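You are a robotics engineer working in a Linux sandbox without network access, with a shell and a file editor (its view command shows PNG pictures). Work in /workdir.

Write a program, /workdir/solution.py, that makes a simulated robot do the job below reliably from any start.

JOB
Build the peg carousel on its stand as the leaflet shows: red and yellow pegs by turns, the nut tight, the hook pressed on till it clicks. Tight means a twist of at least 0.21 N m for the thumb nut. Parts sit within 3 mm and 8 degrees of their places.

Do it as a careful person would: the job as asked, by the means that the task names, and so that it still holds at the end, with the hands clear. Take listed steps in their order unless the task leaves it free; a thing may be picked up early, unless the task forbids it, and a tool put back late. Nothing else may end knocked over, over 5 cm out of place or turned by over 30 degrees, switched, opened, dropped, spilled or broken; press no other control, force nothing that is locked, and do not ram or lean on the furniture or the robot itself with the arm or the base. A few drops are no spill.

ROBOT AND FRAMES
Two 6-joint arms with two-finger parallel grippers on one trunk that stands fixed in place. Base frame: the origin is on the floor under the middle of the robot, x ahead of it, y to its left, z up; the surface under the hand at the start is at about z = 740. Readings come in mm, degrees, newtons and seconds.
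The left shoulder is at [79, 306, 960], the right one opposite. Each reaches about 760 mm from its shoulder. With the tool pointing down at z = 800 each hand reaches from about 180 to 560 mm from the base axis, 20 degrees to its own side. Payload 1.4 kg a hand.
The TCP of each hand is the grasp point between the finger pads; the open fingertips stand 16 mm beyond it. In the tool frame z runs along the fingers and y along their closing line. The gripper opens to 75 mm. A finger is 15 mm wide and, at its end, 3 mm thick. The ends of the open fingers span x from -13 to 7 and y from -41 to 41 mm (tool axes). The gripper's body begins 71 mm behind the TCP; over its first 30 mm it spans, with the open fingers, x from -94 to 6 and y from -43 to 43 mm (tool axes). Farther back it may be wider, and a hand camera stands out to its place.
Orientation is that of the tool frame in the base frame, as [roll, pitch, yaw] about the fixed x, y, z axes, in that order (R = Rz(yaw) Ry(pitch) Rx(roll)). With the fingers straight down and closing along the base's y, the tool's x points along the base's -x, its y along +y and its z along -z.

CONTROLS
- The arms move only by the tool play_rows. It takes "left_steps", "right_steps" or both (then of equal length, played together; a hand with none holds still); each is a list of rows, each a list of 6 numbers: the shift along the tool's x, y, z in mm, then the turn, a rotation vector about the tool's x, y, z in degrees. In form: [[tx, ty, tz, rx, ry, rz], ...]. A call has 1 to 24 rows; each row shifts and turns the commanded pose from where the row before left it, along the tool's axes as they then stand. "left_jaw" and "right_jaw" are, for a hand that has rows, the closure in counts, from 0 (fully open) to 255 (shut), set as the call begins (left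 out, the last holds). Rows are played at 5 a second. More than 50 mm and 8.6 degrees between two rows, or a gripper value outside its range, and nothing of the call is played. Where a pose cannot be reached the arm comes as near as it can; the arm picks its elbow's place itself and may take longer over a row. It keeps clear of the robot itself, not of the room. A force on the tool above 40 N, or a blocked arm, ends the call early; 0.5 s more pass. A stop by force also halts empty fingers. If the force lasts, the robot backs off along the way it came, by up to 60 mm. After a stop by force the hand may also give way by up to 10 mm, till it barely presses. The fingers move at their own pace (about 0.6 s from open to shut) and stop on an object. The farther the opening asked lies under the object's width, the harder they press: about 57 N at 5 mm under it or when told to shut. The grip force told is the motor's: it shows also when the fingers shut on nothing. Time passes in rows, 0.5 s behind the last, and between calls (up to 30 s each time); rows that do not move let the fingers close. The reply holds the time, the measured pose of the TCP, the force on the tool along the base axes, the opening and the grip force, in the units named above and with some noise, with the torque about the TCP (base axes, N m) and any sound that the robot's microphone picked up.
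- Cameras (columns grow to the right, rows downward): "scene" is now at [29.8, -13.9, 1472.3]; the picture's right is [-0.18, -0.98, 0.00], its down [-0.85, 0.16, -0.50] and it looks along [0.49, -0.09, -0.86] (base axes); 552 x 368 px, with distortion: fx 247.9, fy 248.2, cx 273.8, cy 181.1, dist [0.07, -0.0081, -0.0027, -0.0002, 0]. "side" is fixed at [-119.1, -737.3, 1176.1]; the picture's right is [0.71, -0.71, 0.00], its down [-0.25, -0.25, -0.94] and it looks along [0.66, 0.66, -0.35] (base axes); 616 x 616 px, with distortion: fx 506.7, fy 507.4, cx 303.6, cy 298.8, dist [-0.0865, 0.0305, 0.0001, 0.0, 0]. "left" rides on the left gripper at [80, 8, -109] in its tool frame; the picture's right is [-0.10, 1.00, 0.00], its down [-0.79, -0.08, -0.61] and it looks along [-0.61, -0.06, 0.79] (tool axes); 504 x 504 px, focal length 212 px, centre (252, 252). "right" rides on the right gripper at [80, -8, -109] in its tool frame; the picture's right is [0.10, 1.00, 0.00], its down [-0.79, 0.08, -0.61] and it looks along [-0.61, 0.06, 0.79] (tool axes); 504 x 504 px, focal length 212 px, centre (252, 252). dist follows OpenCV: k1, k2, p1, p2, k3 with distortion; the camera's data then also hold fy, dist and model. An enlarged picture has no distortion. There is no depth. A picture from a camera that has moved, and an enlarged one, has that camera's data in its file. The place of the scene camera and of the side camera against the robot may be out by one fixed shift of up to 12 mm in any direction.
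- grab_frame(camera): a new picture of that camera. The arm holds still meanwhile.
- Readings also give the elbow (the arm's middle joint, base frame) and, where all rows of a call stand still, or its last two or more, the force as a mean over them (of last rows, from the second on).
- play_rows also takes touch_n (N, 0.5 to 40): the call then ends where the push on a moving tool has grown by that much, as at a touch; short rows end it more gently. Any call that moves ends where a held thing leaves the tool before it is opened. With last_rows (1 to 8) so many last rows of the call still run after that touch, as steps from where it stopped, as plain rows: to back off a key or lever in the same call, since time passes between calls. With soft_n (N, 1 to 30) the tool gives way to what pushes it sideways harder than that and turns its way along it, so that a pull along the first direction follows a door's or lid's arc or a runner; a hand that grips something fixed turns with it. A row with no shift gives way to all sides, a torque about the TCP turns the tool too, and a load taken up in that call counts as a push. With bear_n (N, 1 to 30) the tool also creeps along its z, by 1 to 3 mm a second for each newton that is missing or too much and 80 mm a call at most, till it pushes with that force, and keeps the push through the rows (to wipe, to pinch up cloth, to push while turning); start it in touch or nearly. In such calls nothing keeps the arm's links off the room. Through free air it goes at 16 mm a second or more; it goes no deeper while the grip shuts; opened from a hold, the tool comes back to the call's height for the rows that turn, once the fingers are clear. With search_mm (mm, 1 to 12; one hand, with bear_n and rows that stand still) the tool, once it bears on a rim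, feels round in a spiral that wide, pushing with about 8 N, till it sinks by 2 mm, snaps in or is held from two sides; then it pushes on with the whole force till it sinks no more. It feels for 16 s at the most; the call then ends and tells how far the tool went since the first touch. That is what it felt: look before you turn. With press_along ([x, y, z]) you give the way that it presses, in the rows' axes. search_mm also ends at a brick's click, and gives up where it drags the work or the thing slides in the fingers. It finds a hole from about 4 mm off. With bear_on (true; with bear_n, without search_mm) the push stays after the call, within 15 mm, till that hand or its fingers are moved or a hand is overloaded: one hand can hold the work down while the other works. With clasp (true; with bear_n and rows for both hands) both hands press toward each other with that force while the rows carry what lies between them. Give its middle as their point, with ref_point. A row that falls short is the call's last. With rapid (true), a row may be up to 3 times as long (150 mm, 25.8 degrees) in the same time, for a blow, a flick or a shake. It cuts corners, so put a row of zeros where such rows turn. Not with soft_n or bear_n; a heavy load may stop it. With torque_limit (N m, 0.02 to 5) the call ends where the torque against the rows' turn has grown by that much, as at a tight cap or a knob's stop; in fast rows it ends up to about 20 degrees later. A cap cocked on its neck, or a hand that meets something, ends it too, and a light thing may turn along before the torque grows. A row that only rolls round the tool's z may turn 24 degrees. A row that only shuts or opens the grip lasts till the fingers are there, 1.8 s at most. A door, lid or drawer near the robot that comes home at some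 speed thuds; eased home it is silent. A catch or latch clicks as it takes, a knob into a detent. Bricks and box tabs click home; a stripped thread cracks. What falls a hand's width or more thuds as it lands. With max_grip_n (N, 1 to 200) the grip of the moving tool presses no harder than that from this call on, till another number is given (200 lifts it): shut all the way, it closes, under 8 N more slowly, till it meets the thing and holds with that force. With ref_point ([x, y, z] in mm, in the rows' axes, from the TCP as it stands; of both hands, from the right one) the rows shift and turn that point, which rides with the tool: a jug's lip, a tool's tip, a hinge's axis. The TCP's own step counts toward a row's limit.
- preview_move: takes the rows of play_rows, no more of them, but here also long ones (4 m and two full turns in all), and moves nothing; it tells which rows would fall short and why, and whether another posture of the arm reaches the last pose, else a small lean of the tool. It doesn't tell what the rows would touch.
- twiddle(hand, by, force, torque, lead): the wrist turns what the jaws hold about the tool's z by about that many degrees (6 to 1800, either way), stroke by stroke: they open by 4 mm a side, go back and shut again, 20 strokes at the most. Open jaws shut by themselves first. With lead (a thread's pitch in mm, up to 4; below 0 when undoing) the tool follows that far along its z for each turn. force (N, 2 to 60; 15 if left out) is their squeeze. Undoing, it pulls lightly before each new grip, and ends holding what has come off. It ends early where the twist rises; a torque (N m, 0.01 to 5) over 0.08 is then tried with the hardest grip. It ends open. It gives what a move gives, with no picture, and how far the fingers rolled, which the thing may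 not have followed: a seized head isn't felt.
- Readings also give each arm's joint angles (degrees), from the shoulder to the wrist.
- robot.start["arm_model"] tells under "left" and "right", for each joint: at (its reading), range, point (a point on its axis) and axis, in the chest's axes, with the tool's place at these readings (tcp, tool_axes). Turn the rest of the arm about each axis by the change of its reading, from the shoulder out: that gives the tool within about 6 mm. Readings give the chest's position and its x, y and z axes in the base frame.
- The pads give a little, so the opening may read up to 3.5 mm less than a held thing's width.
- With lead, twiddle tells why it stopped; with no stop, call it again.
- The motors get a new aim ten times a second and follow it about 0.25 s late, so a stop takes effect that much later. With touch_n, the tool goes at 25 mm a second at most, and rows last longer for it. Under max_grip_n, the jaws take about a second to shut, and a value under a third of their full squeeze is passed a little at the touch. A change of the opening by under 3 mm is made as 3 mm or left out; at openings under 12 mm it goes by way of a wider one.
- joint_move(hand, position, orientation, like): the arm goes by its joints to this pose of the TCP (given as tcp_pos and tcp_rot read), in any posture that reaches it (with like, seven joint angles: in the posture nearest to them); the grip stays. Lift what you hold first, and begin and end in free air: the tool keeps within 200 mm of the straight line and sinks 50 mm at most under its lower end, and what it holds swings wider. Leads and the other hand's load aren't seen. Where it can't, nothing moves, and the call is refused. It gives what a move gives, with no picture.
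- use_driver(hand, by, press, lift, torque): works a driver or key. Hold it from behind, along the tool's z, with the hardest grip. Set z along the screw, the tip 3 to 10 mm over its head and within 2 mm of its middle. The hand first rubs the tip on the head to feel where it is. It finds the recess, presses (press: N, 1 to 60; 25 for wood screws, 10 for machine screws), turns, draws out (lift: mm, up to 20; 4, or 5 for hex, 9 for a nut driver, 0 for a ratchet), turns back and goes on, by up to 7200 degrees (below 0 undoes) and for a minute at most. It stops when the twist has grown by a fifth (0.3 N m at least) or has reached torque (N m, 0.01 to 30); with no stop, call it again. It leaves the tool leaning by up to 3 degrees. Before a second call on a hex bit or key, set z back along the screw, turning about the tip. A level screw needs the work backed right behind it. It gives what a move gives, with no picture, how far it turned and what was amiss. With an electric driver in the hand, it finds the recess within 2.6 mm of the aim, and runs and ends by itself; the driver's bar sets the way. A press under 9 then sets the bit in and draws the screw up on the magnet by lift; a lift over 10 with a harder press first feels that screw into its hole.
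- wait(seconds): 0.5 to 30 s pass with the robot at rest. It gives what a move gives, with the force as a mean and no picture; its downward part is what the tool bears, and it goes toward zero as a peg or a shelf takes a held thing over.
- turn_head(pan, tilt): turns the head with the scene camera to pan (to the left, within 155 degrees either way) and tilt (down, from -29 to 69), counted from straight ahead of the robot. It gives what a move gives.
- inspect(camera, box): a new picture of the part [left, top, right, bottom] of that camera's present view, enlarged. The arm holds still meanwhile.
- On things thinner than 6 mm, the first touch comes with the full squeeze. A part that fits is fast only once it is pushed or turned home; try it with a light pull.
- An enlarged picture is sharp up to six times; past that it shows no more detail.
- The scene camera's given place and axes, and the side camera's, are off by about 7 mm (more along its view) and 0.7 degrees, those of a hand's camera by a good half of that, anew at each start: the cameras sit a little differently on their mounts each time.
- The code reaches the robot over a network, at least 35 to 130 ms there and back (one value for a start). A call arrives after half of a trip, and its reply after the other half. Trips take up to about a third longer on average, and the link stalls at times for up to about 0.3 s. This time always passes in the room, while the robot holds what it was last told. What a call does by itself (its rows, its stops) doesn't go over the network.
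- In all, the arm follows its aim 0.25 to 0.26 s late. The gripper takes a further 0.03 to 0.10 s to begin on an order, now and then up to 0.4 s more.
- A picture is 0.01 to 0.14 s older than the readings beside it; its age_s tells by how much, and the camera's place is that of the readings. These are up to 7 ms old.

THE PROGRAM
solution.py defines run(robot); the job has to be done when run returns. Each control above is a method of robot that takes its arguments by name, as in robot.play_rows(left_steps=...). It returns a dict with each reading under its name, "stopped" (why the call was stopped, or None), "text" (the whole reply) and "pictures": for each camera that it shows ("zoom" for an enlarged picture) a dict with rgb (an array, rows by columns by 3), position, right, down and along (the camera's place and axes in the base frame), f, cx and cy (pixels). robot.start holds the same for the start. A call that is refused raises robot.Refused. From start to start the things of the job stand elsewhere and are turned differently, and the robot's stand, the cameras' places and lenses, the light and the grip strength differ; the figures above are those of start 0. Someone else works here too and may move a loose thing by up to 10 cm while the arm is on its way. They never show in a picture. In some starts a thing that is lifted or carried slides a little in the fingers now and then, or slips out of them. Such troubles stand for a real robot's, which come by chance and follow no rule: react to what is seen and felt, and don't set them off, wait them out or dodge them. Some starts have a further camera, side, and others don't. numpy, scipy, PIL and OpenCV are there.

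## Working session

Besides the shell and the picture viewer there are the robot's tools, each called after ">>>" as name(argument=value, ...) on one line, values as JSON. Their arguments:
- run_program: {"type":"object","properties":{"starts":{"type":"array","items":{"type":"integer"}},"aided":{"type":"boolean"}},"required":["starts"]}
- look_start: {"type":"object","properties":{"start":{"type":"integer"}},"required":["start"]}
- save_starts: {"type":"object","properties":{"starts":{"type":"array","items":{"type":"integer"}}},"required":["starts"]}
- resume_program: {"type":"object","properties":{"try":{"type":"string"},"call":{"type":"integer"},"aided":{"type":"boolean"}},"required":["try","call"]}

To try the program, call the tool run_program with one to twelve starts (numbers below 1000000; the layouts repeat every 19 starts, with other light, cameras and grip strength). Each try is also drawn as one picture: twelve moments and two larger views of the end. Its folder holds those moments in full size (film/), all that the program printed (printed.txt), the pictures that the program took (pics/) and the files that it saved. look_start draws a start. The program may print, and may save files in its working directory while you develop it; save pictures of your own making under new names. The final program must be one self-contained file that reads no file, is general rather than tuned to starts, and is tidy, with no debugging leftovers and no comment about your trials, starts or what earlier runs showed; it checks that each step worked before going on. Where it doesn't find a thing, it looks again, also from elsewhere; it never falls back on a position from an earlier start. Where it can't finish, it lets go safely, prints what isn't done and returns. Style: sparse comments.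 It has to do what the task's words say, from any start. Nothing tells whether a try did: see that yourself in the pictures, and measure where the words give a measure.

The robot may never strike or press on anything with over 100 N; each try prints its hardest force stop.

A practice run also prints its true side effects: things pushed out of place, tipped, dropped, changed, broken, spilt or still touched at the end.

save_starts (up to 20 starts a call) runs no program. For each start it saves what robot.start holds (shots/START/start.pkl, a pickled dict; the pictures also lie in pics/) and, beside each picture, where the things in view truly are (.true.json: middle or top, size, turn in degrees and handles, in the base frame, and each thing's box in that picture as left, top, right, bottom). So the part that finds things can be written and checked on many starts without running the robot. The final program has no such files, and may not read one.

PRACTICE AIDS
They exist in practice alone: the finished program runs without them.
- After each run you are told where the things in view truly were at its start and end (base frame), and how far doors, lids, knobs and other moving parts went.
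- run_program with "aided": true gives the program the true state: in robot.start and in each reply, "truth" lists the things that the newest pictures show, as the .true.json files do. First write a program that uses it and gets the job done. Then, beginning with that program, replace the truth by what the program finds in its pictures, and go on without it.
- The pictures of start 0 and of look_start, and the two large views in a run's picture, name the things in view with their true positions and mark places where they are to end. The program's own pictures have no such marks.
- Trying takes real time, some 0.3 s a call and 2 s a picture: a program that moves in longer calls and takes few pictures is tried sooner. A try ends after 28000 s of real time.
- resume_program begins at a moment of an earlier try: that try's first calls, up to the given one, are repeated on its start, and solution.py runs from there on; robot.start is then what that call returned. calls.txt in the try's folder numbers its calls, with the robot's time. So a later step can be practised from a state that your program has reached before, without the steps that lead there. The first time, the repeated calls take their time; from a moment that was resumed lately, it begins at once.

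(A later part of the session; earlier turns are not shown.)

```bash
cd /workdir; cat src/i_see.py
```

```text
# ---------------------------------------------------------------- looking and moving

PARK = {hand: np.array([side * 95, -10, 105, 80, 0, 0.0]) for hand, side in zip(HANDS, (1, -1))}
LIFTS = [np.zeros(6)] + [a * np.array(v) for a in (5, 10, 16, 24, 34) for v in ((0, -1, 0, 0.6, 0, 0), (0, -1.9, 1.5, 0.4, 0, 0))]
RISKY = 9.0
# A hand that watches looks past its fingertips.
GAZE = rot(EX, 15) @ EZ
POSTS = np.array([rot(EZ, yaw) @ rot(EY, -tilt) @ DOWN @ rot(EZ, roll) for yaw in range(0, 360, 15)
                  for tilt in range(15, 76, 15) for roll in range(-90, 91, 45)])
SEARCH_SPOTS = np.array([[x, y, 0.0] for x in (-110, 130) for y in (-380, -130, 130, 380)])


def ease(s):
    s = np.clip(s, 0, 1)
    return s * s * (3 - 2 * s)


def round_about(points, margin):
    return (np.reshape(points, (-1, 1, 3)) + block(*[(-margin, margin)] * 3)).reshape(-1, 3)


class Worker:
    """Surveys the table, looks with the hands and moves them about."""

    def __init__(self, robot):
        self.rig = Rig(robot)
        self.arms = self.rig.arms
        self.world = self.planner = self.scene = None
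        self.last_seen = []
        self.frame = np.array(robot.start['pictures']['scene']['rgb'].shape[1::-1])
        self.rng = np.random.default_rng(1)

    def other(self, arm):
        return self.arms[OTHER[arm.hand]]

    def begin(self):
        for hand, arm in self.arms.items():
            arm.follow(np.linspace(arm.q, PARK[hand], 17)[1:])
        for pan, tilt in ((0, 57), (20, 52), (-20, 52), (0, 45), (0, 65)):
            self.rig.call('turn_head', pan=pan, tilt=tilt)
            wide = self.rig.picture('scene', [0, 0, *self.frame])
            kit = find_kit(wide, 749.0)
            if kit is not None:
                break
        else:
            raise Trouble('the stand was not found')
        self.rig.kit = kit
        self.scene = View(wide, inv(kit) @ camera_pose(wide))
        white_balance(self.scene)
        self.survey()
        for arm in self.arms.values():
            self.calibrate(arm)

    def scene_view(self):
        """An enlarged picture of the whole work area from the head."""
        wide = self.rig.picture('scene', [0, 0, *self.frame])
        uv = View(wide, self.scene.T).pixel(block(WORK_X, WORK_Y, (TABLE_Z, 80)))
        low, high, tile = np.maximum(uv.min(0), 0), np.minimum(uv.max(0), self.frame), np.array([120, 80])
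        counts = np.ceil((high - low - tile) / (tile - 15)).astype(int) + 1
        corners = [np.linspace(a, b, n).astype(int) for a, b, n in zip(low, high - tile, counts)]
        tiles = [self.rig.picture('scene', [x, y, x + tile[0], y + tile[1]]) for x in corners[0] for y in corners[1]]
        others = self.world.bodies()[2:] if self.world else []
        view = View(mosaic(wide, tiles), self.scene.T, self.scene.gains, things=others)
        white_balance(view)
        fit_camera(view, [(STAND, STILL)], others, inv(view.T)[:3, 3], [(view.T, spread(8, 1))], [10, 6, 3, 2, 2])
        self.scene = view
        return view

    def survey(self):
        """Park the hands, check what is built and find all loose parts."""
        for arm in self.arms.values():
            self.park(arm)
        view = self.scene_view()
        if self.world is None:
            self.world = World(self.rig.kit, find_clutter(view))
            self.planner = Planner(self.arms, self.world)
        world = self.world
        others = [b for b in world.built() if b[0] is not HUB]
        T, _, support = fit_body([view], HUB, world.hub, [(STILL, spread([1.5, 1.5, 0.05], [0.05, 0.05, 4]))], [8, 4, 2], others)
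        note('hub', to_vec(T), support)  #DBG
        if support[0] > 0.4:
            world.move_hub(T)
        doubtful = [p for p in world.parts if p.place and not p.fast and not self.shows(view, p)]
        before, world.parts = [p for p in world.parts if not p.place], [p for p in world.parts if p.place]
        self.find_loose(view, before)
        if doubtful:
            for part in doubtful:
                self.check(part)
            before += [p for p in doubtful if not p.place]
            world.parts = [p for p in world.parts if p.place]
            self.find_loose(view, before)
        note('survey', [(p.kind, p.centre.round().tolist(), len(p.rivals)) for p in world.parts if not p.place], view=view, bodies=world.bodies())  #DBG

    def find_loose(self, view, before):
        world, hidden = self.world, out_of_bounds(view, self.world.clutter)
        for kind, count in COUNTS.items():
            old = [p for p in before if p.kind == kind]
            found = find_parts(view, kind, count - sum(p.kind == kind for p in world.parts), world.bodies(), hidden, [p.lay for p in old])
            for part in found:
                part.moves = max((p.moves for p in old if np.linalg.norm(apply(p.lay, p.shape.centre) - part.centre) < 25), default=0)
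            world.parts += found
        self.last_seen = [apply(p.lay, p.shape.centre) for p in before] + self.last_seen

    def search(self, kinds):
        """Look with the hands for parts that the head doesn't see, first where one was last. Returns whether one was found."""
        world = self.world
        vacant = [spot for spot in self.last_seen if all(np.linalg.norm(p.centre - spot) > 20 for p in world.loose())]
        for spot in vacant[:3] + list(self.rng.permutation(SEARCH_SPOTS)):
            arm = self.arms[HANDS[int(apply(self.rig.kit, spot)[1] < 0)]]
            posts = (self.outlook(arm, spot, 220, tilt, roll) for tilt in (-15, 0, 15, 30) for roll in self.rng.permutation([-50, 0, 50]))
            q = next((q for q in posts if q is not None), None)
            if q is None:
                continue
            self.park(self.other(arm))
            arm.jaw(75)
            self.travel(arm, q)
            self.look(arm)
            view = self.hand_view(arm, [92, 92, 412, 412])
            hidden = out_of_bounds(view, world.clutter)
            found = [part for kind in kinds for part in
                     find_parts(view, kind, COUNTS[kind] - sum(p.kind == kind for p in world.parts), world.bodies(), hidden)]
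            note('search', spot.round(), [(p.kind, p.centre.round().tolist()) for p in found], view=view, bodies=[p.body for p in found])  #DBG
            if found:
                world.parts += found
                return True
        return False

    def shows(self, view, part):
        """Whether the head sees a part in its place."""
        T, _, support = fit_body([view], part.shape, part.T, [(part.T, spread(1.5, 3))], [5, 2.5], self.world.bodies(part))
        off = np.linalg.norm(view.pixel(apply(T, part.shape.corners)) - view.pixel(apply(part.T, part.shape.corners)), axis=1).max()
        note('shows', part.place, '%.1f px' % off, support)  #DBG
        return support[0] > 0.45 and off < 5

    def check(self, part):
        """Look at a built part with both hands."""
        eyes, across = [], ORIGIN
        for arm in self.arms.values():
            if self.watch(arm, apply(part.T, SKINS[part.shape][::20]), self.world.bodies(part), across):
                eyes.append(arm)
                across = part.centre - (arm.tool() @ arm.mount)[:3, 3]
        self.sits(part, eyes)
        for arm in eyes:
            self.park(arm)

    def sits(self, part, eyes):
        """Whether a part sits in its place, as some hands see it. If not, it counts as loose again."""
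        views = self.anchored(eyes, part.place, apply(part.T, part.shape.corners), [part.body], part)
        support, T, _ = self.locate(views, part.shape, part.T, doubt_of([1.5, 1.5, 2.5], 3), lambda _: self.world.bodies(part))
        off = offset_from(T, part.T, part.shape.centre)
        if part.kind not in ('arm', *PEGS):
            off[5] = 0
        note('sits', part.place, '%.2f' % support, off, views=views, bodies=[(part.shape, T)])  #DBG
        play = 1.4 if part.kind in (*PEGS, 'hook', 'nut') else 1.0
        if support > 0.5 and np.linalg.norm(off[:3]) < 2.0 * play and np.linalg.norm(off[3:]) < 5 * play:
            return True
        part.place, part.fast = None, False
        if support > 0.5:
            part.T = part.lay = T
        return False

    def socket(self, place):
        """The part that takes a peg, or None."""
        return next((p for p in self.world.parts if place and place[0] in PEGS and p.place == ('arm', place[1])), None)

    def anchored(self, eyes, place, points, hiding, *without):
        """Enlarged views of some points and of what bears a place, with their cameras put right against that."""
        world, base = self.world, self.socket(place)
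        if not place:
            return [self.zoom(arm, round_about(points, 10)) for arm in eyes]
        if base:
            shape, T, doubt = base.shape, base.T, doubt_of([0.7, 1.0, 0.4], [0.4, 0.4, 1.0], base.T)
        else:
            shape, T, doubt = HUB, world.hub, doubt_of([0.8, 0.8, 0.1], [0.1, 0.1, 2.0])
        views = [self.zoom(arm, round_about(np.r_[points, apply(T, shape.corners)], 6)) for arm in eyes]
        hiding = hiding + [b for b in world.bodies(base, *without) if b[0] is not HUB or base]
        support, X, fits = self.locate(views, shape, T, doubt, lambda _: hiding, 1.3)
        note('anchor', '%.2f' % support, offset_from(X, T, shape.centre), *[('%.2f %.1f' % f[1:], offset_from(f[0], X, shape.centre)[:3]) for f in fits])  #DBG
        if support > 0.4:
            for view, (seen, met, shown) in zip(views, fits):
                if met > 0.42 and shown > 0.3:
                    view.T = X @ inv(seen) @ view.T
            if base:
                base.T = X
            else:
                world.move_hub(X)
        return views

    def locate(self, views, shape, T, doubt, hiding, error=0.25):
        """The pose near T that suits all views best. Returns its edge support, the pose and each view's own fit."""
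        views, best = [view.shaded(shape.solids[0].colour) for view in views], (-NEVER, 0.0, T, [])
        for attempt in range(14 * bool(views)):
            jolt = self.rng.multivariate_normal(np.zeros(6), doubt) * (attempt >= len(views)) * (1 + attempt / 10)
            first = attempt % len(views)
            X, fits = fuse(views[first:] + views[:first], shape, T, doubt * (1 + 2 * jolt.any()),
                           nudged(T, jolt, apply(T, shape.centre)), hiding, error)
            fits, off = [fits[view] for view in views], offset_from(X, T, shape.centre)
            support, shown = np.array([fit[1:] for fit in fits]).T
            worth = shown @ (support - 0.4) - 0.004 * off @ np.linalg.solve(doubt, off)
            if worth > best[0] + 0.02:
                best = (worth, shown @ support / max(shown.sum(), 0.5), X, fits)
                weakest = support[shown > 0.3].min(initial=1)
            if weakest > 0.75 - attempt / 60:
                break
        return best[1:]

    def refit(self, part, views, info):
        """Fit a part's pose anew, if the views show it well enough."""
        views, px = [view.shaded(COLOURS[part.kind]) for view in views], window(views[-1], part.centre, 1)[2]
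        T, _, support = fit_body(views, part.shape, part.T, [(part.T, info)],
                                 np.clip(np.array([4, 2, 1]) * px, 2.5, 20), self.world.bodies(part))
        note('refit', part.kind, support, offset_from(T, part.T, part.shape.centre), view=views[-1], bodies=[(part.shape, T)])  #DBG
        if support[0] > 0.4:
            part.T = T
        return support[0] > 0.4

    # ---- hand cameras

    def hand_view(self, arm, box=None):
        other, held = self.other(arm), [(a.held.shape, a.load()) for a in self.arms.values() if a.held]
        return View(self.rig.picture(arm.hand, box), arm.tool() @ arm.mount, arm.gains, gripper_bodies(inv(arm.mount), arm.width),
                    gripper_bodies(other.tool(), other.width) + [(CAMERA, other.tool())], self.world.bodies() + held)

    def zoom(self, arm, points):
        """An enlarged picture of some points."""
        f, middle, full = arm.lens
        C = apply(inv(arm.tool() @ arm.mount), points)
        uv = np.clip(f * C[:, :2] / np.maximum(C[:, 2:], 1) + middle, 0, full)
        size = int(np.clip(np.ptp(uv, axis=0).max() + 8, full / 5, full))
        corner = np.clip((uv.min(0) + uv.max(0) - size) / 2, 0, full - size).astype(int)
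        return self.hand_view(arm, [*corner, *(corner + size)])

    def look(self, arm):
        """A wide picture from a hand. The stand in it tells where the hand truly is."""
        kit, world = self.rig.kit, self.world
        covariance = arm.cal.expect(arm.q, kit)
        view = self.hand_view(arm)
        arm.gains = white_balance(view)
        expected, sigma, tcp = view.T, np.sqrt(np.diag(covariance)), inv(arm.mount)[:3, 3]
        doubt = view.f * (np.linalg.norm(sigma[:3]) / 200 + np.radians(np.linalg.norm(sigma[3:])))
        reaches = [r for r in (22, 14, 9) if r < 2 * doubt] + [6, 4, 2.5]
        other, blind, best = self.other(arm), view.blind, (0.0, 0.0, None, None)
        hiding = [p.body for p in world.loose()] + ([(other.held.shape, other.load())] if other.held else [])
        view.blind = blind + ([(arm.held.shape, inv(arm.grip @ arm.mount))] if arm.held else [])
        for attempt in range(16):
            if attempt in (1, 5):
                covariance = arm.cal.expect(arm.q, kit, 2.0 if attempt == 1 else 4.0)
                reaches = [16, 10, 6, 4, 2.5] if attempt == 1 else [28, 18, 12, 6, 4, 2.5]
            jolt = self.rng.multivariate_normal(np.zeros(6), covariance) * (attempt > 1) * (1 + 0.05 * attempt)
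            view.T = nudged(expected, jolt, arm.tool()[:3, 3])
            info, support, count = fit_camera(view, world.built(), hiding, tcp, [(expected, np.linalg.inv(covariance))], reaches)
            off = offset_from(view.T, expected, tcp)
            worth = support - 0.003 * max(off @ np.linalg.solve(covariance, off) - 12, 0)
            if count > 40 and worth > best[0] - 0.02 * (attempt in (1, 5)):
                best = (worth, support, view.T, info)
            if best[0] > 0.68 or doubt < 12 and (count < 30 or attempt > 3 and (best[0] > 0.55 or count < 100)):
                break
        view.located, view.lost = best[0] > 0.5, best[0] <= 0.5 and count > 150
        if view.located:
            arm.cal.learn(arm.q, kit, best[2] @ inv(arm.mount), best[3])
        view.T, view.blind = arm.tool() @ arm.mount, blind
        note('look', arm.hand, 'sup %.2f %.2f n %d tries %d doubt %.0f' % (best[0], best[1], count, attempt, doubt), offset_from(view.T, expected, tcp), view=view, bodies=world.bodies())  #DBG
        return view

    def fit_mount(self, arm):
        """The edge support and the camera's place on the hand, as the fingers in its picture have it."""
        view = self.hand_view(arm, [162, 162, 342, 342])
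        view.T, view.blind, view.others, view.things = arm.mount, [], [], []
        grey = view.image.mean(2)
        view.maps[DARK] = ramp(grey, *(np.percentile(grey, [60, 8]) @ [[0.7, 0.3], [0.3, 0.7]])).astype(np.float32)
        fingers, doubt, best = gripper_bodies(STILL, arm.width)[1:], np.array([2.5, 3, 5.5]), (0.0, arm.mount)
        for attempt in range(14):
            view.T = arm.mount @ pose(None, self.rng.normal(0, doubt) * (attempt > 0))
            support = fit_camera(view, fingers, [], ORIGIN, [(arm.mount, spread(doubt, 0.3, arm.mount))], [32, 24, 14, 8, 4, 3])[1]
            best = max(best, (support, view.T), key=lambda b: b[0])
            if best[0] > 0.86 - 0.02 * attempt and best[0] > 0.72:
                break
        view.T = best[1]  #DBG
        note('mount', arm.hand, to_vec(inv(arm.mount) @ view.T), '%.2f' % best[0], attempt, view=view, bodies=fingers)  #DBG
        return best

    def outlook(self, arm, spot, distance, tilt, roll=0.0):
        """The joints at which a hand's camera looks at a spot, or None."""
        way = spot - apply(inv(self.rig.kit), ARM_BASE[arm.hand])
        R = rot(EZ, np.degrees(np.arctan2(way[1], way[0]))) @ rot(EY, -tilt) @ DOWN @ rot(EZ, roll)
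        q, margin = arm.joints(pose(R, spot - R @ arm.mount[:3, 2] * distance))
        return q if margin > 3 and self.room(arm, q[None])[0] > 14 else None

    def calibrate(self, arm):
        side = 1 if arm.hand == 'left' else -1
        if arm.width < 74:
            arm.jaw(75)
        best = (0.0, arm.mount)
        for x, y, tilt in ((-70, 510, -5), (-120, 500, -15), (20, 520, 0), (-70, 560, 10), (190, 250, 5), (-100, 200, 0), (0, 300, 10)):
            q = self.outlook(arm, np.array([x, side * y, TABLE_Z]), 190, tilt)
            if q is not None and best[0] < 0.72:
                self.travel(arm, q)
                best = max(best, self.fit_mount(arm), key=lambda b: b[0])
        arm.mount = best[1]
        located = 0
        for y, distance, tilt, roll in ((40, 230, 5, 0), (130, 190, 25, 60), (130, 190, 10, -60), (0, 170, 30, 0), (200, 200, 0, 0), (0, 260, 15, 0)):
            q = self.outlook(arm, np.array([-30, side * y, 40]), distance, tilt, roll)
            if q is not None and located < 3:
                self.travel(arm, q)
                located += self.look(arm).located
        if not located:
            raise Trouble(f'the {arm.hand} camera does not find the stand')
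        self.park(arm)

    def watch(self, arm, points, hiding, across):
        """Bring a free hand to where it sees some points from the side, crosswise to a way. Returns whether it could."""
        rays = POSTS @ arm.mount[:3, :3] @ GAZE
        n = np.repeat(np.flatnonzero((rays[:, 2] < -0.22) & (rays[:, 2] > -0.75)), 3)
        rays, distance = rays[n], np.resize([280.0, 360, 450], len(n))
        eyes = points.mean(0) - rays * distance[:, None]
        q, margin = arm.joints(pose(POSTS[n], eyes - POSTS[n] @ arm.mount[:3, 3]))
        cost = (distance / 250 + 8 * (rays[:, 2] + 0.42) ** 2 + 2.5 * (unit(rays * [1, 1, 0]) @ unit(across * [1, 1, 0])) ** 2
                + np.exp(-np.maximum(margin, 0) / 10) + np.abs(q - arm.q).max(1) / 200)
        links = link_points(arm.hand, q)[:, 2:]
        fine = (margin > 6) & ((links[..., 0] > 230) | (np.abs(links[..., 1]) > 280)).all(1)
        order = [n for n in np.argsort(cost) if fine[n]][:250]
        other, ranked = self.other(arm), []
        hiding = hiding + gripper_bodies(other.tool(), other.width) + [(CAMERA, other.tool())]
        for n in np.array(order)[self.room(arm, q[order]) > 19][:70] if order else ():
            if len(ranked) < 3 or cost[n] < min(ranked)[0]:
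                hidden = [shape.hides(apply(inv(T), points), apply(inv(T), eyes[n]), 0) for shape, T in hiding]
                hidden += [solid.hides(points, eyes[n]) for solid in self.world.clutter]
                ranked.append((cost[n] + 5 * np.any(hidden, 0).mean(), n))
        for _, n in sorted(ranked)[:3]:
            note('watch', arm.hand, '%.1f %.1f' % (_, cost[n]), rays[n], distance[n], unit(across))  #DBG
            with contextlib.suppress(Trouble):
                self.travel(arm, q[n])
                self.look(arm)
                return True
        return False

    # ---- free motion

    def room(self, arm, path):
        """The room that a hand and its load have at joint positions."""
        T, cloud, other = arm.tool(path), self.world.cloud(), self.other(arm)
        cloud = np.r_[cloud, gripper_cloud(other.tool(), other.width)]
        if other.held:
            cloud = np.r_[cloud, cloud_of([(other.held.shape, other.load())], 2.0)]
        room = [gripper_room(T, arm.width, cloud), floor_room(T, arm.width), self.world.wrist_room(arm.hand, path),
                arms_apart(arm.hand, path, other.q)]
        if arm.held:
            X = T @ inv(arm.grip)
            P = apply(X, arm.held.shape.corners)
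            room += [part_room(arm.held.kind, X, cloud), (P[..., 2] - floor_height(P)).min(1)]
        return np.min(room, 0)

    def escapes(self, arm, q):
        """Straight ways from joint positions to where there is more room, the best first."""
        T, steps = arm.tool(q), np.arange(0, 99, 7.0)
        ways = np.r_[[EZ if arm.held else -T[:3, 2], -T[:3, 2]], EXITS, unit(COMPASS - 0.2 * EZ)]
        paths, margin = arm.joints(shifted(np.tile(T, (len(ways), len(steps), 1, 1)), ways[:, None] * steps[:, None]))
        room = self.room(arm, paths.reshape(-1, 6)).reshape(margin.shape)
        tightest = np.minimum.accumulate(np.where(margin > min(margin[0, 0], 0) - 0.5, room, -NEVER), 1)
        worth = np.minimum(room, 30) - steps / 20 - np.maximum(min(room[0, 0], 12) - tightest, 0)
        worth[tightest < min(room[0, 0] - 1.5, 4)] = -NEVER
        worth[:, 0], found = -NEVER, []
        worth[0] += 6
        while len(found) < 2 and worth.max() > min(room[0, 0], 30):
            n, last = np.unravel_index(worth.argmax(), worth.shape)
            found.append(paths[n, :last + 1])
            worth[angle(ways, ways[n]) < 45] = -NEVER
        return found

    def way(self, arm, start, goal):
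        """The joint path with the least lift that has room, and by how much it falls short of that."""
        s = np.linspace(0, 1, 160)[:, None]
        best = (NEVER, None)
        for lift in LIFTS:
            along = ease((s - 0.12) / 0.76) if lift.any() else s
            path = start + (goal - start) * along + lift * ease(np.minimum(s, 1 - s) / 0.3)
            path = np.clip(path, np.minimum(LOW, np.minimum(start, goal)), np.maximum(HIGH, np.maximum(start, goal)))
            T = fk(arm.hand, path)
            step = to_vec(inv(T[:-1]) @ T[1:])
            length = np.r_[0, np.cumsum(np.maximum(np.linalg.norm(step[:, :3], axis=1), 5.5 * np.linalg.norm(step[:, 3:], axis=1)))]

            def at(distances):
                return np.array([np.interp(distances, length, joint) for joint in path.T]).T

            d = np.linspace(0, length[-1], int(length[-1] / 12) + 2)
            room = self.room(arm, at(d))
            wanted = np.minimum(14, np.minimum(room[0] + 0.2 * d, room[-1] + 0.2 * d[::-1]) - 1.5)
            short = (wanted - room).max() + RISKY * (room < np.minimum(wanted, 4) - 1.5).any()
            if short < best[0]:
                count = int(length[-1] / 30) + 3
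                u = np.arange(1, count + 1) / count
                best = (short, at(length[-1] * (0.45 * u + 0.55 * ease(u))))
            if short <= 0:
                break
        return best

    def route(self, arm, goal):
        """Like way, but where needed with straight ends and through a posture high over the table."""
        best = self.way(arm, arm.q, goal)
        if best[0] <= 0:
            return best
        outs, ins = (self.escapes(arm, q) + [q[None]] for q in (arm.q, goal))

        def easiest(pairs):
            found = (NEVER, None)
            for out, into in pairs:
                if found[0] > 0:
                    short, path = self.way(arm, out[-1], into[-1])
                    found = min(found, (short, np.r_[out[1:], path, into[-2::-1]]), key=lambda f: f[0])
            return found

        best = min(best, easiest(itertools.product(outs, ins)), key=lambda b: b[0])
        for middle in ((0.0, 95.0, 60.0), (-20.0, 110.0, 60.0), (10.0, 60.0, 70.0), (0.0, 60.0, 30.0)):
            via = np.r_[(arm.q[0] + goal[0]) / 2, middle, 0, (arm.q[5] + goal[5]) / 2][None]
            if best[0] > 0 and self.room(arm, via)[0] > 14:
                first, second = easiest((out, via) for out in outs), easiest((via, into) for into in ins)
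                best = min(best, (max(first[0], second[0]), np.r_[first[1], second[1]]), key=lambda b: b[0])
        return best

    def travel(self, arm, goal):
        if np.abs(goal - arm.q).max() < 0.3:
            return
        if (goal < LOW - 3).any() or (goal > HIGH + 3).any():
            raise Trouble('a pose is out of reach')
        short, path = self.route(arm, goal)
        note('travel', arm.hand, len(path), '%.1f' % short, goal.round())  #DBG
        if short >= RISKY:
            raise Trouble('no free way')
        path = np.r_[[arm.q], path, path[-1:]]
        try:
            arm.follow(path[1:])
            if np.abs(arm.q - np.clip(goal, LOW, HIGH)).max() > 4:
                raise Trouble(f'the {arm.hand} hand is held back')
        except Trouble:
            reached = max(np.abs(path - arm.q).sum(1).argmin(), 1)
            arm.follow(path[max(reached - 2, 0):reached][::-1])
            raise

    def park(self, arm):
        """Take a hand away from the work; if the other one is in its way, that goes first."""
        if np.abs(arm.q - PARK[arm.hand]).max() > 4:
            try:
                self.travel(arm, PARK[arm.hand])
            except Trouble:
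                for one in (self.other(arm), arm):
                    self.travel(one, PARK[one.hand])
```

```bash
cd /workdir; cat src/l_job.py src/m_run.py src/g_room.py src/h_plan.py
```

```text
# ---------------------------------------------------------------- the job

class Builder(Fitter):
    """Decides what to do next, till the carousel stands."""

    def open_places(self, kinds):
        filled = [p.place for p in self.world.parts]
        return [place for kind in kinds for place in PLACES[kind] if place not in filled]

    def seats(self, part):
        """The open seats for a part. The far arms go in first, as the near ones would be in the hand's way."""
        places = self.open_places([part.kind])
        if part.kind == 'arm':
            places = [p for p in places if abs(wrap(p[1])) == min(abs(wrap(a)) for _, a in places)]
        return [(place, T) for place in places for T in PLACES[part.kind][place]]

    def plan(self, part, aside=False, holder=None):
        goals = np.array([self.seat(*seat) for seat in self.seats(part)])
        t = time.process_time()  #DBG
        leg = Route(self.planner, part, goals, holder).first_leg(aside)
        note('plan', part.kind, 'held' if holder else part.centre.round(), 'aside' * aside, leg.hand, leg.action, '%.1f' % leg.cost, 'cpu %.1f' % (time.process_time() - t))  #DBG
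        return leg

    def lay(self, arm, target):
        """Put the held part on the mat or hang it in the rack. Returns whether it was let go."""
        if arm.held.kind in PEGS and hanging(target):
            drop = target[2, 3] - RACK_TOP
            return self.fit(arm, None, shifted(target, -drop * EZ), drop)
        self.put_down(arm, target)
        return True

    def move(self, part, leg, aside=False):
        """Take a part up and bring it to its place, or to a spot from where it gets there more easily."""
        if not self.pick(part, leg):
            return
        arm = self.arms[leg.hand]
        for _ in range(5):
            leg = self.plan(part, aside, arm)
            if leg.cost == NEVER or leg.action == 'take':
                break
            if leg.action == 'pass':
                arm = self.hand_over(arm, leg)
            elif self.lay(arm, leg.target) if leg.action == 'stop' else self.fit(arm, *self.seats(part)[leg.target], leg.detail):
                return
        raise Trouble(f'no way on with a {part.kind}')

    def perched(self, part):
        """Whether a peg hangs by a corner of its head on the outside of the rack, from where it may fall."""
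        x, y, z = part.centre
        return part.kind in PEGS and 35 < z < 42 and 8 < min(abs(x - slot) for slot in RACK_X) < 27 and RACK_Y[0] - 12 < y < RACK_Y[1] + 12

    def shut_in(self, part):
        """Whether the growing carousel would make a part hard to get at."""
        if np.hypot(*part.centre[:2]) > 260:
            return False
        cloud = self.world.cloud(part)
        later = self.planner.takes(part, np.r_[cloud, CAROUSELS[part.kind]]).min()
        return later > 3.2 and later > self.planner.takes(part, cloud).min() + 1.0

    def make_room(self):
        """Move a part that is badly off where it is. Returns whether there was one."""
        loose = sorted((p for p in self.world.loose() if p.moves < 3), key=lambda p: p.centre[0])
        for part in itertools.chain(filter(self.perched, loose), filter(self.shut_in, loose)):
            leg = self.plan(part, part.kind != 'arm')
            if leg.cost < NEVER:
                self.move(part, leg, part.kind != 'arm')
                return True
        return False

    def free(self, part):
        """Help a part that can't be taken: put a neighbour aside or slide it. Returns whether anything was tried."""
        near = [p for p in self.world.loose() if p is not part and np.linalg.norm(p.centre - part.centre) < 170]
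        near.sort(key=lambda p: np.linalg.norm(p.centre - part.centre))
        for n, other in enumerate(near[:4]):
            if self.planner.takes(part, self.world.cloud(part, *near[:n + 1])).min() < NEVER:
                leg = self.plan(other, aside=True)
                if leg.cost < NEVER:
                    self.move(other, leg, aside=True)
                    return True
        way = plan_slide(self.planner, part)
        if way:
            self.slide(part, *way)
        return bool(way)

    def step(self):
        """The kinds of part whose turn it is, or None."""
        slack = [p.kind for p in self.world.parts if p.place and p.kind in ('nut', 'hook') and not p.fast]
        return next((step for step in STEPS if self.open_places(step) or step[0] in slack), None)

    def advance(self, step):
        """Do the next thing for a step."""
        if not self.open_places(step):
            part = next(p for p in self.world.parts if p.kind in step and p.place)
            if part.kind == 'nut':
                return self.tighten(part)
            part.place = None
        if step == STEPS[0] and self.make_room():
            return
        due = [p for p in self.world.loose() if p.kind in step and self.open_places([p.kind])]
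        if not due:
            if not self.search([kind for kind in step if self.open_places([kind])]):
                raise Trouble(f'no {step[0]} is seen')
            return
        due.sort(key=lambda p: self.planner.takes(p, self.world.cloud(p)).min())
        best = (Leg(), None)
        for part in due:
            best = min(best, (self.plan(part), part), key=lambda b: b[0].cost)
            if best[0].cost < 3.5:
                break
        if best[1]:
            self.move(best[1], best[0])
        elif not any(self.free(part) for part in due):
            raise Trouble(f'a {due[0].kind} is out of reach')

    def clear(self):
        """Get the hands free and away from the work."""
        for arm in self.arms.values():
            if arm.held and arm.width < 3:
                arm.held = None
            if self.room(arm, arm.q[None])[0] < 10:
                if arm.squeeze > 2 and not arm.held:
                    arm.jaw(min(arm.width + 12, 75))
                for path in self.escapes(arm, arm.q)[:1]:
                    with contextlib.suppress(Trouble):
                        arm.follow(path[1:])
        for arm in self.arms.values():
            if arm.held:
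                leg = self.plan(arm.held, True, arm)
                if not self.lay(arm, leg.target if leg.action == 'stop' else arm.held.lay):
                    raise Trouble('a part could not be put down')

    def undone(self):
        if self.world is None:
            return ['nothing is built']
        missing = [f'{len(self.open_places([kind]))} x {kind} not in place' for kind in SHAPES if self.open_places([kind])]
        return missing + [f'{p.kind} not fast' for p in self.world.parts if p.kind in ('nut', 'hook') and p.place and not p.fast]

    def build(self):
        """Work till a look at the whole shows the job done."""
        troubles, troubled, checked = 0, False, STEPS[0]
        for _ in range(200):
            save_state(self)  #DBG
            try:
                step = self.step()
                if troubled or (step != checked and step in (STEPS[1], PEGS, None)):
                    self.clear()
                    self.survey()
                    troubled, checked = False, self.step()
                elif step:
                    self.advance(step)
                else:
                    return
            except (Trouble, self.rig.robot.Refused) as trouble:
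                note('TROUBLE', trouble)  #DBG
                troubled, troubles = True, troubles + 1
                if troubles > 36:
                    raise
        raise Trouble('the work does not come to an end')

    def leave(self):
        """Put down what is held and take the hands away, as far as that goes."""
        for _ in range(3 * bool(self.world)):
            with contextlib.suppress(Trouble, self.rig.robot.Refused):
                self.clear()
        for arm in self.arms.values():
            with contextlib.suppress(Trouble, self.rig.robot.Refused):
                if arm.held:
                    self.set_down(arm)
                if self.world:
                    self.park(arm)

    def set_down(self, arm):
        """Lower the held part onto whatever is under it and let go."""
        arm.line(shifted(arm.tool(), -EZ * apply(arm.load(), arm.held.shape.corners)[:, 2].min()), step=4, free=False, touch_n=8)
        self.release(arm, arm.load())


def run(robot):
    builder = Builder(robot)
    try:
        builder.begin()
        builder.build()
    except (Trouble, robot.Refused) as trouble:
        print('Giving up:', trouble)
        builder.leave()
    print('Not done: ' + ', '.join(builder.undone()) if builder.undone() else 'The carousel is built.')


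# ---------------------------------------------------------------- room to move

class Field:
    """The distance to some convex pieces, kept on a grid."""

    def __init__(self, solids, step, reach=22.0):
        self.step = step
        self.low = np.min([s.low for s in solids], 0) - reach - step
        self.size = ((np.max([s.high for s in solids], 0) + reach + step - self.low) / step).astype(int) + 2
        self.grid = np.full(self.size, reach, np.float32)
        for s in solids:
            a, b = self.cell(s.low - reach), self.cell(s.high + reach) + 1
            P = np.moveaxis(np.mgrid[a[0]:b[0], a[1]:b[1], a[2]:b[2]], 0, -1) * step + self.low
            outside = np.linalg.norm(P - np.clip(P, s.low, s.high), axis=-1)
            depth = np.array([s.depth(layer) for layer in P])
            part = self.grid[a[0]:b[0], a[1]:b[1], a[2]:b[2]]
            np.minimum(part, np.where(outside > 0, np.maximum(depth, outside), depth), out=part)
        self.grid[self.grid >= reach] = 99

    def cell(self, P):
        return np.clip((P - self.low.astype(np.float32)) / np.float32(self.step) + 0.5, 0, self.size - 1.0).astype(np.int32)

    def at(self, P):
        i = self.cell(P)
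        return self.grid[i[..., 0], i[..., 1], i[..., 2]]


def skin(solids, spacing):
    """Points spread over the edges and faces of convex pieces."""
    edges, faces = [], []
    for s in solids:
        for i, j, *_ in s.edges:
            edges.append(np.linspace(s.points[i], s.points[j], int(np.linalg.norm(s.points[i] - s.points[j]) / spacing * 2) + 2))
        P = np.stack(np.meshgrid(*(np.arange(a + spacing / 2, b, 1.5 * spacing) for a, b in zip(s.low, s.high))), -1).reshape(-1, 3)
        out = P @ s.planes[:, :3].T + s.planes[:, 3]
        near = np.flatnonzero((out.max(1) < 0) & (out.max(1) > -1.5 * spacing))
        faces.append(P[near] - out[near].max(1)[:, None] * s.planes[out[near].argmax(1), :3])
    P = np.concatenate([s.points for s in solids] + edges + faces)
    return P[np.unique(np.floor(P / spacing), axis=0, return_index=True)[1]]


FINGER_FIELD, BODY_FIELD = Field(FINGERS[1].solids, 1.0), Field(PALM.solids + CAMERA.solids, 3.0, 30.0)
SIGHT = Solid(np.r_[block((12, 18), (-5, 5), (-30, -22)), block((72, 78), (-5, 5), (-150, -105))], PLAIN)
SIGHT_FIELD = Field([SIGHT], 3.0, 6.0)
FIELDS = {kind: Field(shape.solids, 1.0, 16.0) for kind, shape in SHAPES.items()}
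SKINS = {shape: skin(shape.solids, 3.5 if shape in (STAND, HUB) else 2.5) for shape in (STAND, HUB, *SHAPES.values())}
FINGER_SKIN, BODY_SKIN = skin(FINGERS[1].solids, 4.0), skin(PALM.solids + CAMERA.solids, 10.0)
FINGER_CORNERS, BODY_CORNERS = FINGERS[1].corners, np.r_[PALM.corners, CAMERA.corners]
PLATFORM, MAST = block((-100, 155), (-440, 440), (700, 895)), Solid(block((-100, 45), (-90, 90), (895, 1400)), PLAIN)
BODY_MARGIN = 5.0


def both_fingers(P, opening):
    P = P + np.multiply.outer(np.asarray(opening, float) / 2, EY)[..., None, :]
    return np.concatenate([P, P * [1, -1, 1]], -2)


def least(field, T, cloud, corners, fold=None):
    """For each pose of a field, its least distance to a cloud of points (x, y, z, margin)."""
    if not len(T):
        return np.zeros(0)
    span = apply(T, corners).reshape(-1, 3)
    cloud = cloud[((cloud[:, :3] > span.min(0) - 25) & (cloud[:, :3] < span.max(0) + 25)).all(1)].astype(np.float32)
    room, back = np.full(len(T), 99.0), inv(T).astype(np.float32)
    if len(cloud):
        chunk = max(1, 200000 // len(cloud))
        for n in range(0, len(T), chunk):
            P = cloud[:, :3] @ np.swapaxes(back[n:n + chunk, :3, :3], 1, 2) + back[n:n + chunk, None, :3, 3]
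            if fold is not None:
                P[..., 1] = np.abs(P[..., 1]) - fold[n:n + chunk, None]
            room[n:n + chunk] = (field.at(P) - cloud[:, 3]).min(1)
    return room


def gripper_room(T, opening, cloud):
    """The gripper's least distance to a cloud, for each of its poses."""
    half = np.broadcast_to(np.asarray(opening, np.float32) / 2, len(T))
    return np.minimum(least(FINGER_FIELD, T, cloud, both_fingers(FINGER_CORNERS, 2 * half.max(initial=0)), half),
                      least(BODY_FIELD, T, cloud[::2], BODY_CORNERS) - BODY_MARGIN)


def part_room(kind, T, cloud):
    return least(FIELDS[kind], T, cloud, block(*zip(SHAPES[kind].low, SHAPES[kind].high)))


def floor_room(T, opening):
    """The gripper's height over the mat or the table."""
    P = np.concatenate([apply(T, both_fingers(FINGER_CORNERS, np.broadcast_to(opening, len(T)))),
                        apply(T, BODY_CORNERS) - BODY_MARGIN * EZ], 1)
    return (P[..., 2] - floor_height(P)).min(1)


def marked(P, margin=0.0):
    return np.c_[P, np.full(len(P), margin)]


def cloud_of(bodies, margin=0.0):
    return marked(np.concatenate([apply(T, SKINS[shape]) for shape, T in bodies]), margin)


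def gripper_cloud(T, opening):
    return np.r_[marked(apply(T, both_fingers(FINGER_SKIN, opening)), 1.0), marked(apply(T, BODY_SKIN), 5.0)]


class World:
    """What is known of the things on the table, in the kit frame."""

    def __init__(self, kit, clutter):
        self.parts, self.hub, self.kit = [], STILL.copy(), kit
        self.clutter = clutter + [Solid(apply(inv(kit), PLATFORM), PLAIN)]
        rim = np.concatenate([np.linspace(a, b, 120) for a, b in zip(*(np.roll(rectangle(MAT_X, MAT_Y, 0), n, 0) for n in (0, 1)))])
        self.fixed = np.r_[cloud_of([(STAND, STILL)]), marked(rim, -1.0), marked(skin(self.clutter, 12.0), 8.0)]

    def bodies(self, *without):
        return [(STAND, STILL), (HUB, self.hub)] + [p.body for p in self.parts if p not in without and p.T is not None]

    def loose(self):
        return [p for p in self.parts if not p.place and p.T is not None]

    def built(self):
        return self.bodies(*self.loose())

    def cloud(self, *without):
        loose = [cloud_of([p.body], 0.0 if p.place else 1.5) for p in self.parts if p not in without and p.T is not None]
        return np.concatenate([self.fixed, cloud_of([(HUB, self.hub)])] + loose)

    def move_hub(self, T):
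        for p in self.parts:
            if p.place:
                p.T = T @ inv(self.hub) @ p.T
        self.hub = T

    def wrist_room(self, hand, q):
        """The room that the wrist's motors and the forearm have from large things."""
        P = link_points(hand, q)[..., :5, :].reshape(-1, 3)
        room = [MAST.depth(P)] + [s.depth(apply(inv(self.kit), P)) for s in self.clutter]
        return np.min(room, 0).reshape(*q.shape[:-1], 5).min(-1) - 45


# ---------------------------------------------------------------- grasps and places

LOOK_BACK, NOTHING, NEVER = 55.0, np.zeros((0, 4)), np.inf
DOWN = np.diag([-1.0, 1, -1])
# A sure grasp will do to fit a part, an interim one only to move it, and in a rough one the part turns as the fingers close.
SURE, INTERIM, ROUGH = range(3)
PAD = np.stack(np.meshgrid(np.linspace(-1, 1, 9), np.linspace(-1, 1, 9)), -1).reshape(-1, 2)


def grip_patches(kind):
    """Where a part can be pinched: middle, closing axis, width, long axis, half sizes, a good pad area, cost, grade."""
    around = rot(EZ, np.arange(0.0, 180, 15)) @ EX
    if kind == 'arm':
        return ([((x, 0, 5.8), axis, width, EX, (18, 5.2), 170, abs(x - 36) / 100, grade)
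                 for x in (8, 24, 36, 48, 62) for axis, width, grade in ((EY, 12, SURE), (EZ, 11.6, INTERIM))]
                + [((94.5, 0, 4), EY, 21.6, EX, (13, 3.6), 110, 0.7, INTERIM), ((0, 0, -5.5), EX, 15.4, EY, (3.5, 4), 45, 1.2, INTERIM)]
                + [((94.5, y, 4), EZ, 8, EX, (13, 2.4), 55, 0.9, INTERIM) for y in (-8.4, 8.4)]
                + [((x, 0, 5.8), rot(EX, a) @ EY, 16.2, EX, (18, 1.5), 40, 1.0, ROUGH)
                   for x in (14, 36, 60) for a in (18, 28, 38, 52, 62, 72, -18, -28, -38, -52, -62, -72)])
    if kind == 'cover':
        return [((0, 0, 9.3), axis, 30, EZ, (6, 3), 55, 0, SURE) for axis in around]
    if kind == 'nut':
        return ([((0, 0, 5.4), axis, 29, EZ, (5.3, 3), 50, 0, SURE) for axis in around]
                + [((0, 0, 5.4), EZ, 10.7, EX, (10, 10), 100, 0.5, INTERIM)])
    if kind == 'hook':
        spokes = rot(EX, np.array([-12.5, 12.5, 37.5, 62.5, 87.5, 112.5, 137.5, 162.5, 187.5])) @ EY
        return ([((0, 0, 9), axis, 20, EZ, (8.5, 3), 70, 0, SURE) for axis in around]
                + [((0, 0, 74), EX, 7.3, EY, (8, 3), 80, 0.3, SURE), ((0, 5, 34), EX, 7.3, EZ, (9, 4), 80, 0.6, SURE)]
                + [(55.1 * EZ + 19.4 * s, s, 7.6, np.cross(EX, s), (4, 2), 30, 0.9, INTERIM) for s in spokes]
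                + [(55.1 * EZ, s, 46, np.cross(EX, s), (4, 2), 30, 0.8, INTERIM) for s in spokes[:2]])
    return [((0, 0, 7), EX, 17, EZ, (6, 9), 100, 0, SURE), ((0, 0, 7), EY, 21, EZ, (6, 7), 100, 0, SURE),
            ((0, 0, -16), EY, 10, EZ, (12, 8), 120, 0.4, INTERIM), ((0, 0, -36), EY, 10, EZ, (10, 6), 100, 0.5, INTERIM),
            ((0, 0, -16), EX, 17, EZ, (12, 5), 100, 0.5, INTERIM), ((0, 0, -32), EX, 16, EZ, (8, 5), 90, 0.7, INTERIM)]


def backed(T, distance):
    return shifted(T, -np.asarray(distance, float)[..., None] * T[..., :3, 2])


def unlike(poses, T):
    """How far each of some tool poses is from another; 1 is clearly another grasp."""
    turn = (3 - np.einsum('nij,ij->n', poses[:, :3, :3], T[:3, :3])) / 0.3
    return np.sqrt(np.maximum(turn, 0) + (np.linalg.norm(poses[:, :3, 3] - T[:3, 3], axis=1) / 18) ** 2)


class Grasps:
    """Tool poses in a part's frame, each with the part's width there, a cost for a poor hold and a grade."""

    def __init__(self, T, width, cost, grade):
        self.T, self.width, self.cost, self.grade = T, width, cost, grade

    @classmethod
    def of(cls, kind):
        rows = []
        for middle, axis, width, long, half, good, cost, grade in grip_patches(kind):
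            patch = middle + (PAD * half) @ [long, np.cross(axis, long)]
            for y in (axis, -axis):
                R = rot(y, np.arange(0, 360, 2.5 if kind == 'cover' else 7.5)) @ np.c_[np.cross(y, long), y, long]
                for depth in (1.5, 4.0, 7.0, 10.5):
                    T = pose(R, middle - R @ [1 - 0.3 * depth, 0, TIP - depth])
                    P = apply(inv(T), patch)
                    inside = np.minimum(np.minimum(TIP - P[..., 2], 7 - P[..., 0]), P[..., 0] + 5 + 0.87 * (TIP - P[..., 2]))
                    share = ramp(inside, -0.5, 1.5).mean(1) * 4 * half[0] * half[1] / good
                    costs = np.where(share > 0.35, cost + 3 * np.maximum(1 - share, 0) ** 2, NEVER)
                    rows.append((T, np.full(len(T), float(width)), costs, np.full(len(T), grade)))
        grasps = cls(*map(np.concatenate, zip(*rows)))
        grasps, own = grasps[np.isfinite(grasps.cost)], marked(SKINS[SHAPES[kind]][::2])
        if kind == 'arm':
            own = np.r_[own, own[own[:, 0] > 79] - [4, 0, 0, 0]]
        for back, extra in ((0, 0), (0, 8), (20, 8), (40, 8)):
            grasps = grasps[gripper_room(backed(grasps.T, back), grasps.width + extra, own) > extra * 0.3 - 0.8]
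        return grasps

    def __getitem__(self, k):
        return Grasps(self.T[k], self.width[k], self.cost[k], self.grade[k])

    def __len__(self):
        return len(self.cost)

    def with_grip(self, T, width, grade):
        """These grasps and, as the last, one as it has turned out."""
        return Grasps(np.r_[self.T, [T]], np.r_[self.width, width], np.r_[self.cost, 9.0], np.r_[self.grade, grade])

    def varied(self, costs, count):
        """Hands and grasps that are cheap and unlike each other."""
        costs = costs.copy()
        for _ in range(count):
            h, g = np.unravel_index(costs.argmin(), costs.shape)
            if not np.isfinite(costs[h, g]):
                return
            yield h, g
            costs[h, unlike(self.T, self.T[g]) < 1] = NEVER


GRASPS = {kind: Grasps.of(kind) for kind in SHAPES if kind != 'yellow'}
GRASPS['yellow'] = GRASPS['red']


def places(kind):
    """The places of a kind of part on the hub: a name and the poses that count as the same."""
    def spun(p, step, phase=0):
        return pose(rot(EZ, np.arange(0.0, 360, step) + phase), p)

    if kind == 'arm':
        return {('arm', a): spun(rot(EZ, a) @ [SOCKET_RADIUS, 0, HUB_TOP], 360, a) for a in SPOKES}
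    if kind in PEGS:
        return {(kind, a): spun(rot(EZ, a) @ [EYE_RADIUS, 0, HUB_TOP + 8], 180, a) for a in SPOKES[kind == 'yellow'::2]}
    return {(kind, 0): spun([0, 0, STACK[kind]], 20)}


PEGS = ('red', 'yellow')
STEPS = (('arm',), ('cover',), ('nut',), ('hook',), PEGS)
EYE_RADIUS, STACK = 122.7, {'cover': 73.1, 'nut': 88.4, 'hook': 101.3}
HOVER = {'arm': 22.0, 'red': 64.0, 'yellow': 64.0, 'cover': 50.0, 'nut': 35.0, 'hook': 26.0}
PLACES = {kind: places(kind) for kind in SHAPES}
# A peg may slide the last bit into its eye by itself.
DROPS = {kind: (0.0, 5.0, 11.0) if kind in PEGS else (0.0,) for kind in SHAPES}


def carousel(kind):
    """The cloud of what may be built by the time a kind of part has its turn."""
    last = next(n for n, step in enumerate(STEPS) if kind in step)
    kinds = [k for step in STEPS[:last + 1] for k in step if k != kind or len(PLACES[k]) > 1]
    return cloud_of([(SHAPES[k], poses[0]) for k in kinds for poses in PLACES[k].values()], 1.0)


CAROUSELS = {kind: carousel(kind) for kind in SHAPES}
```

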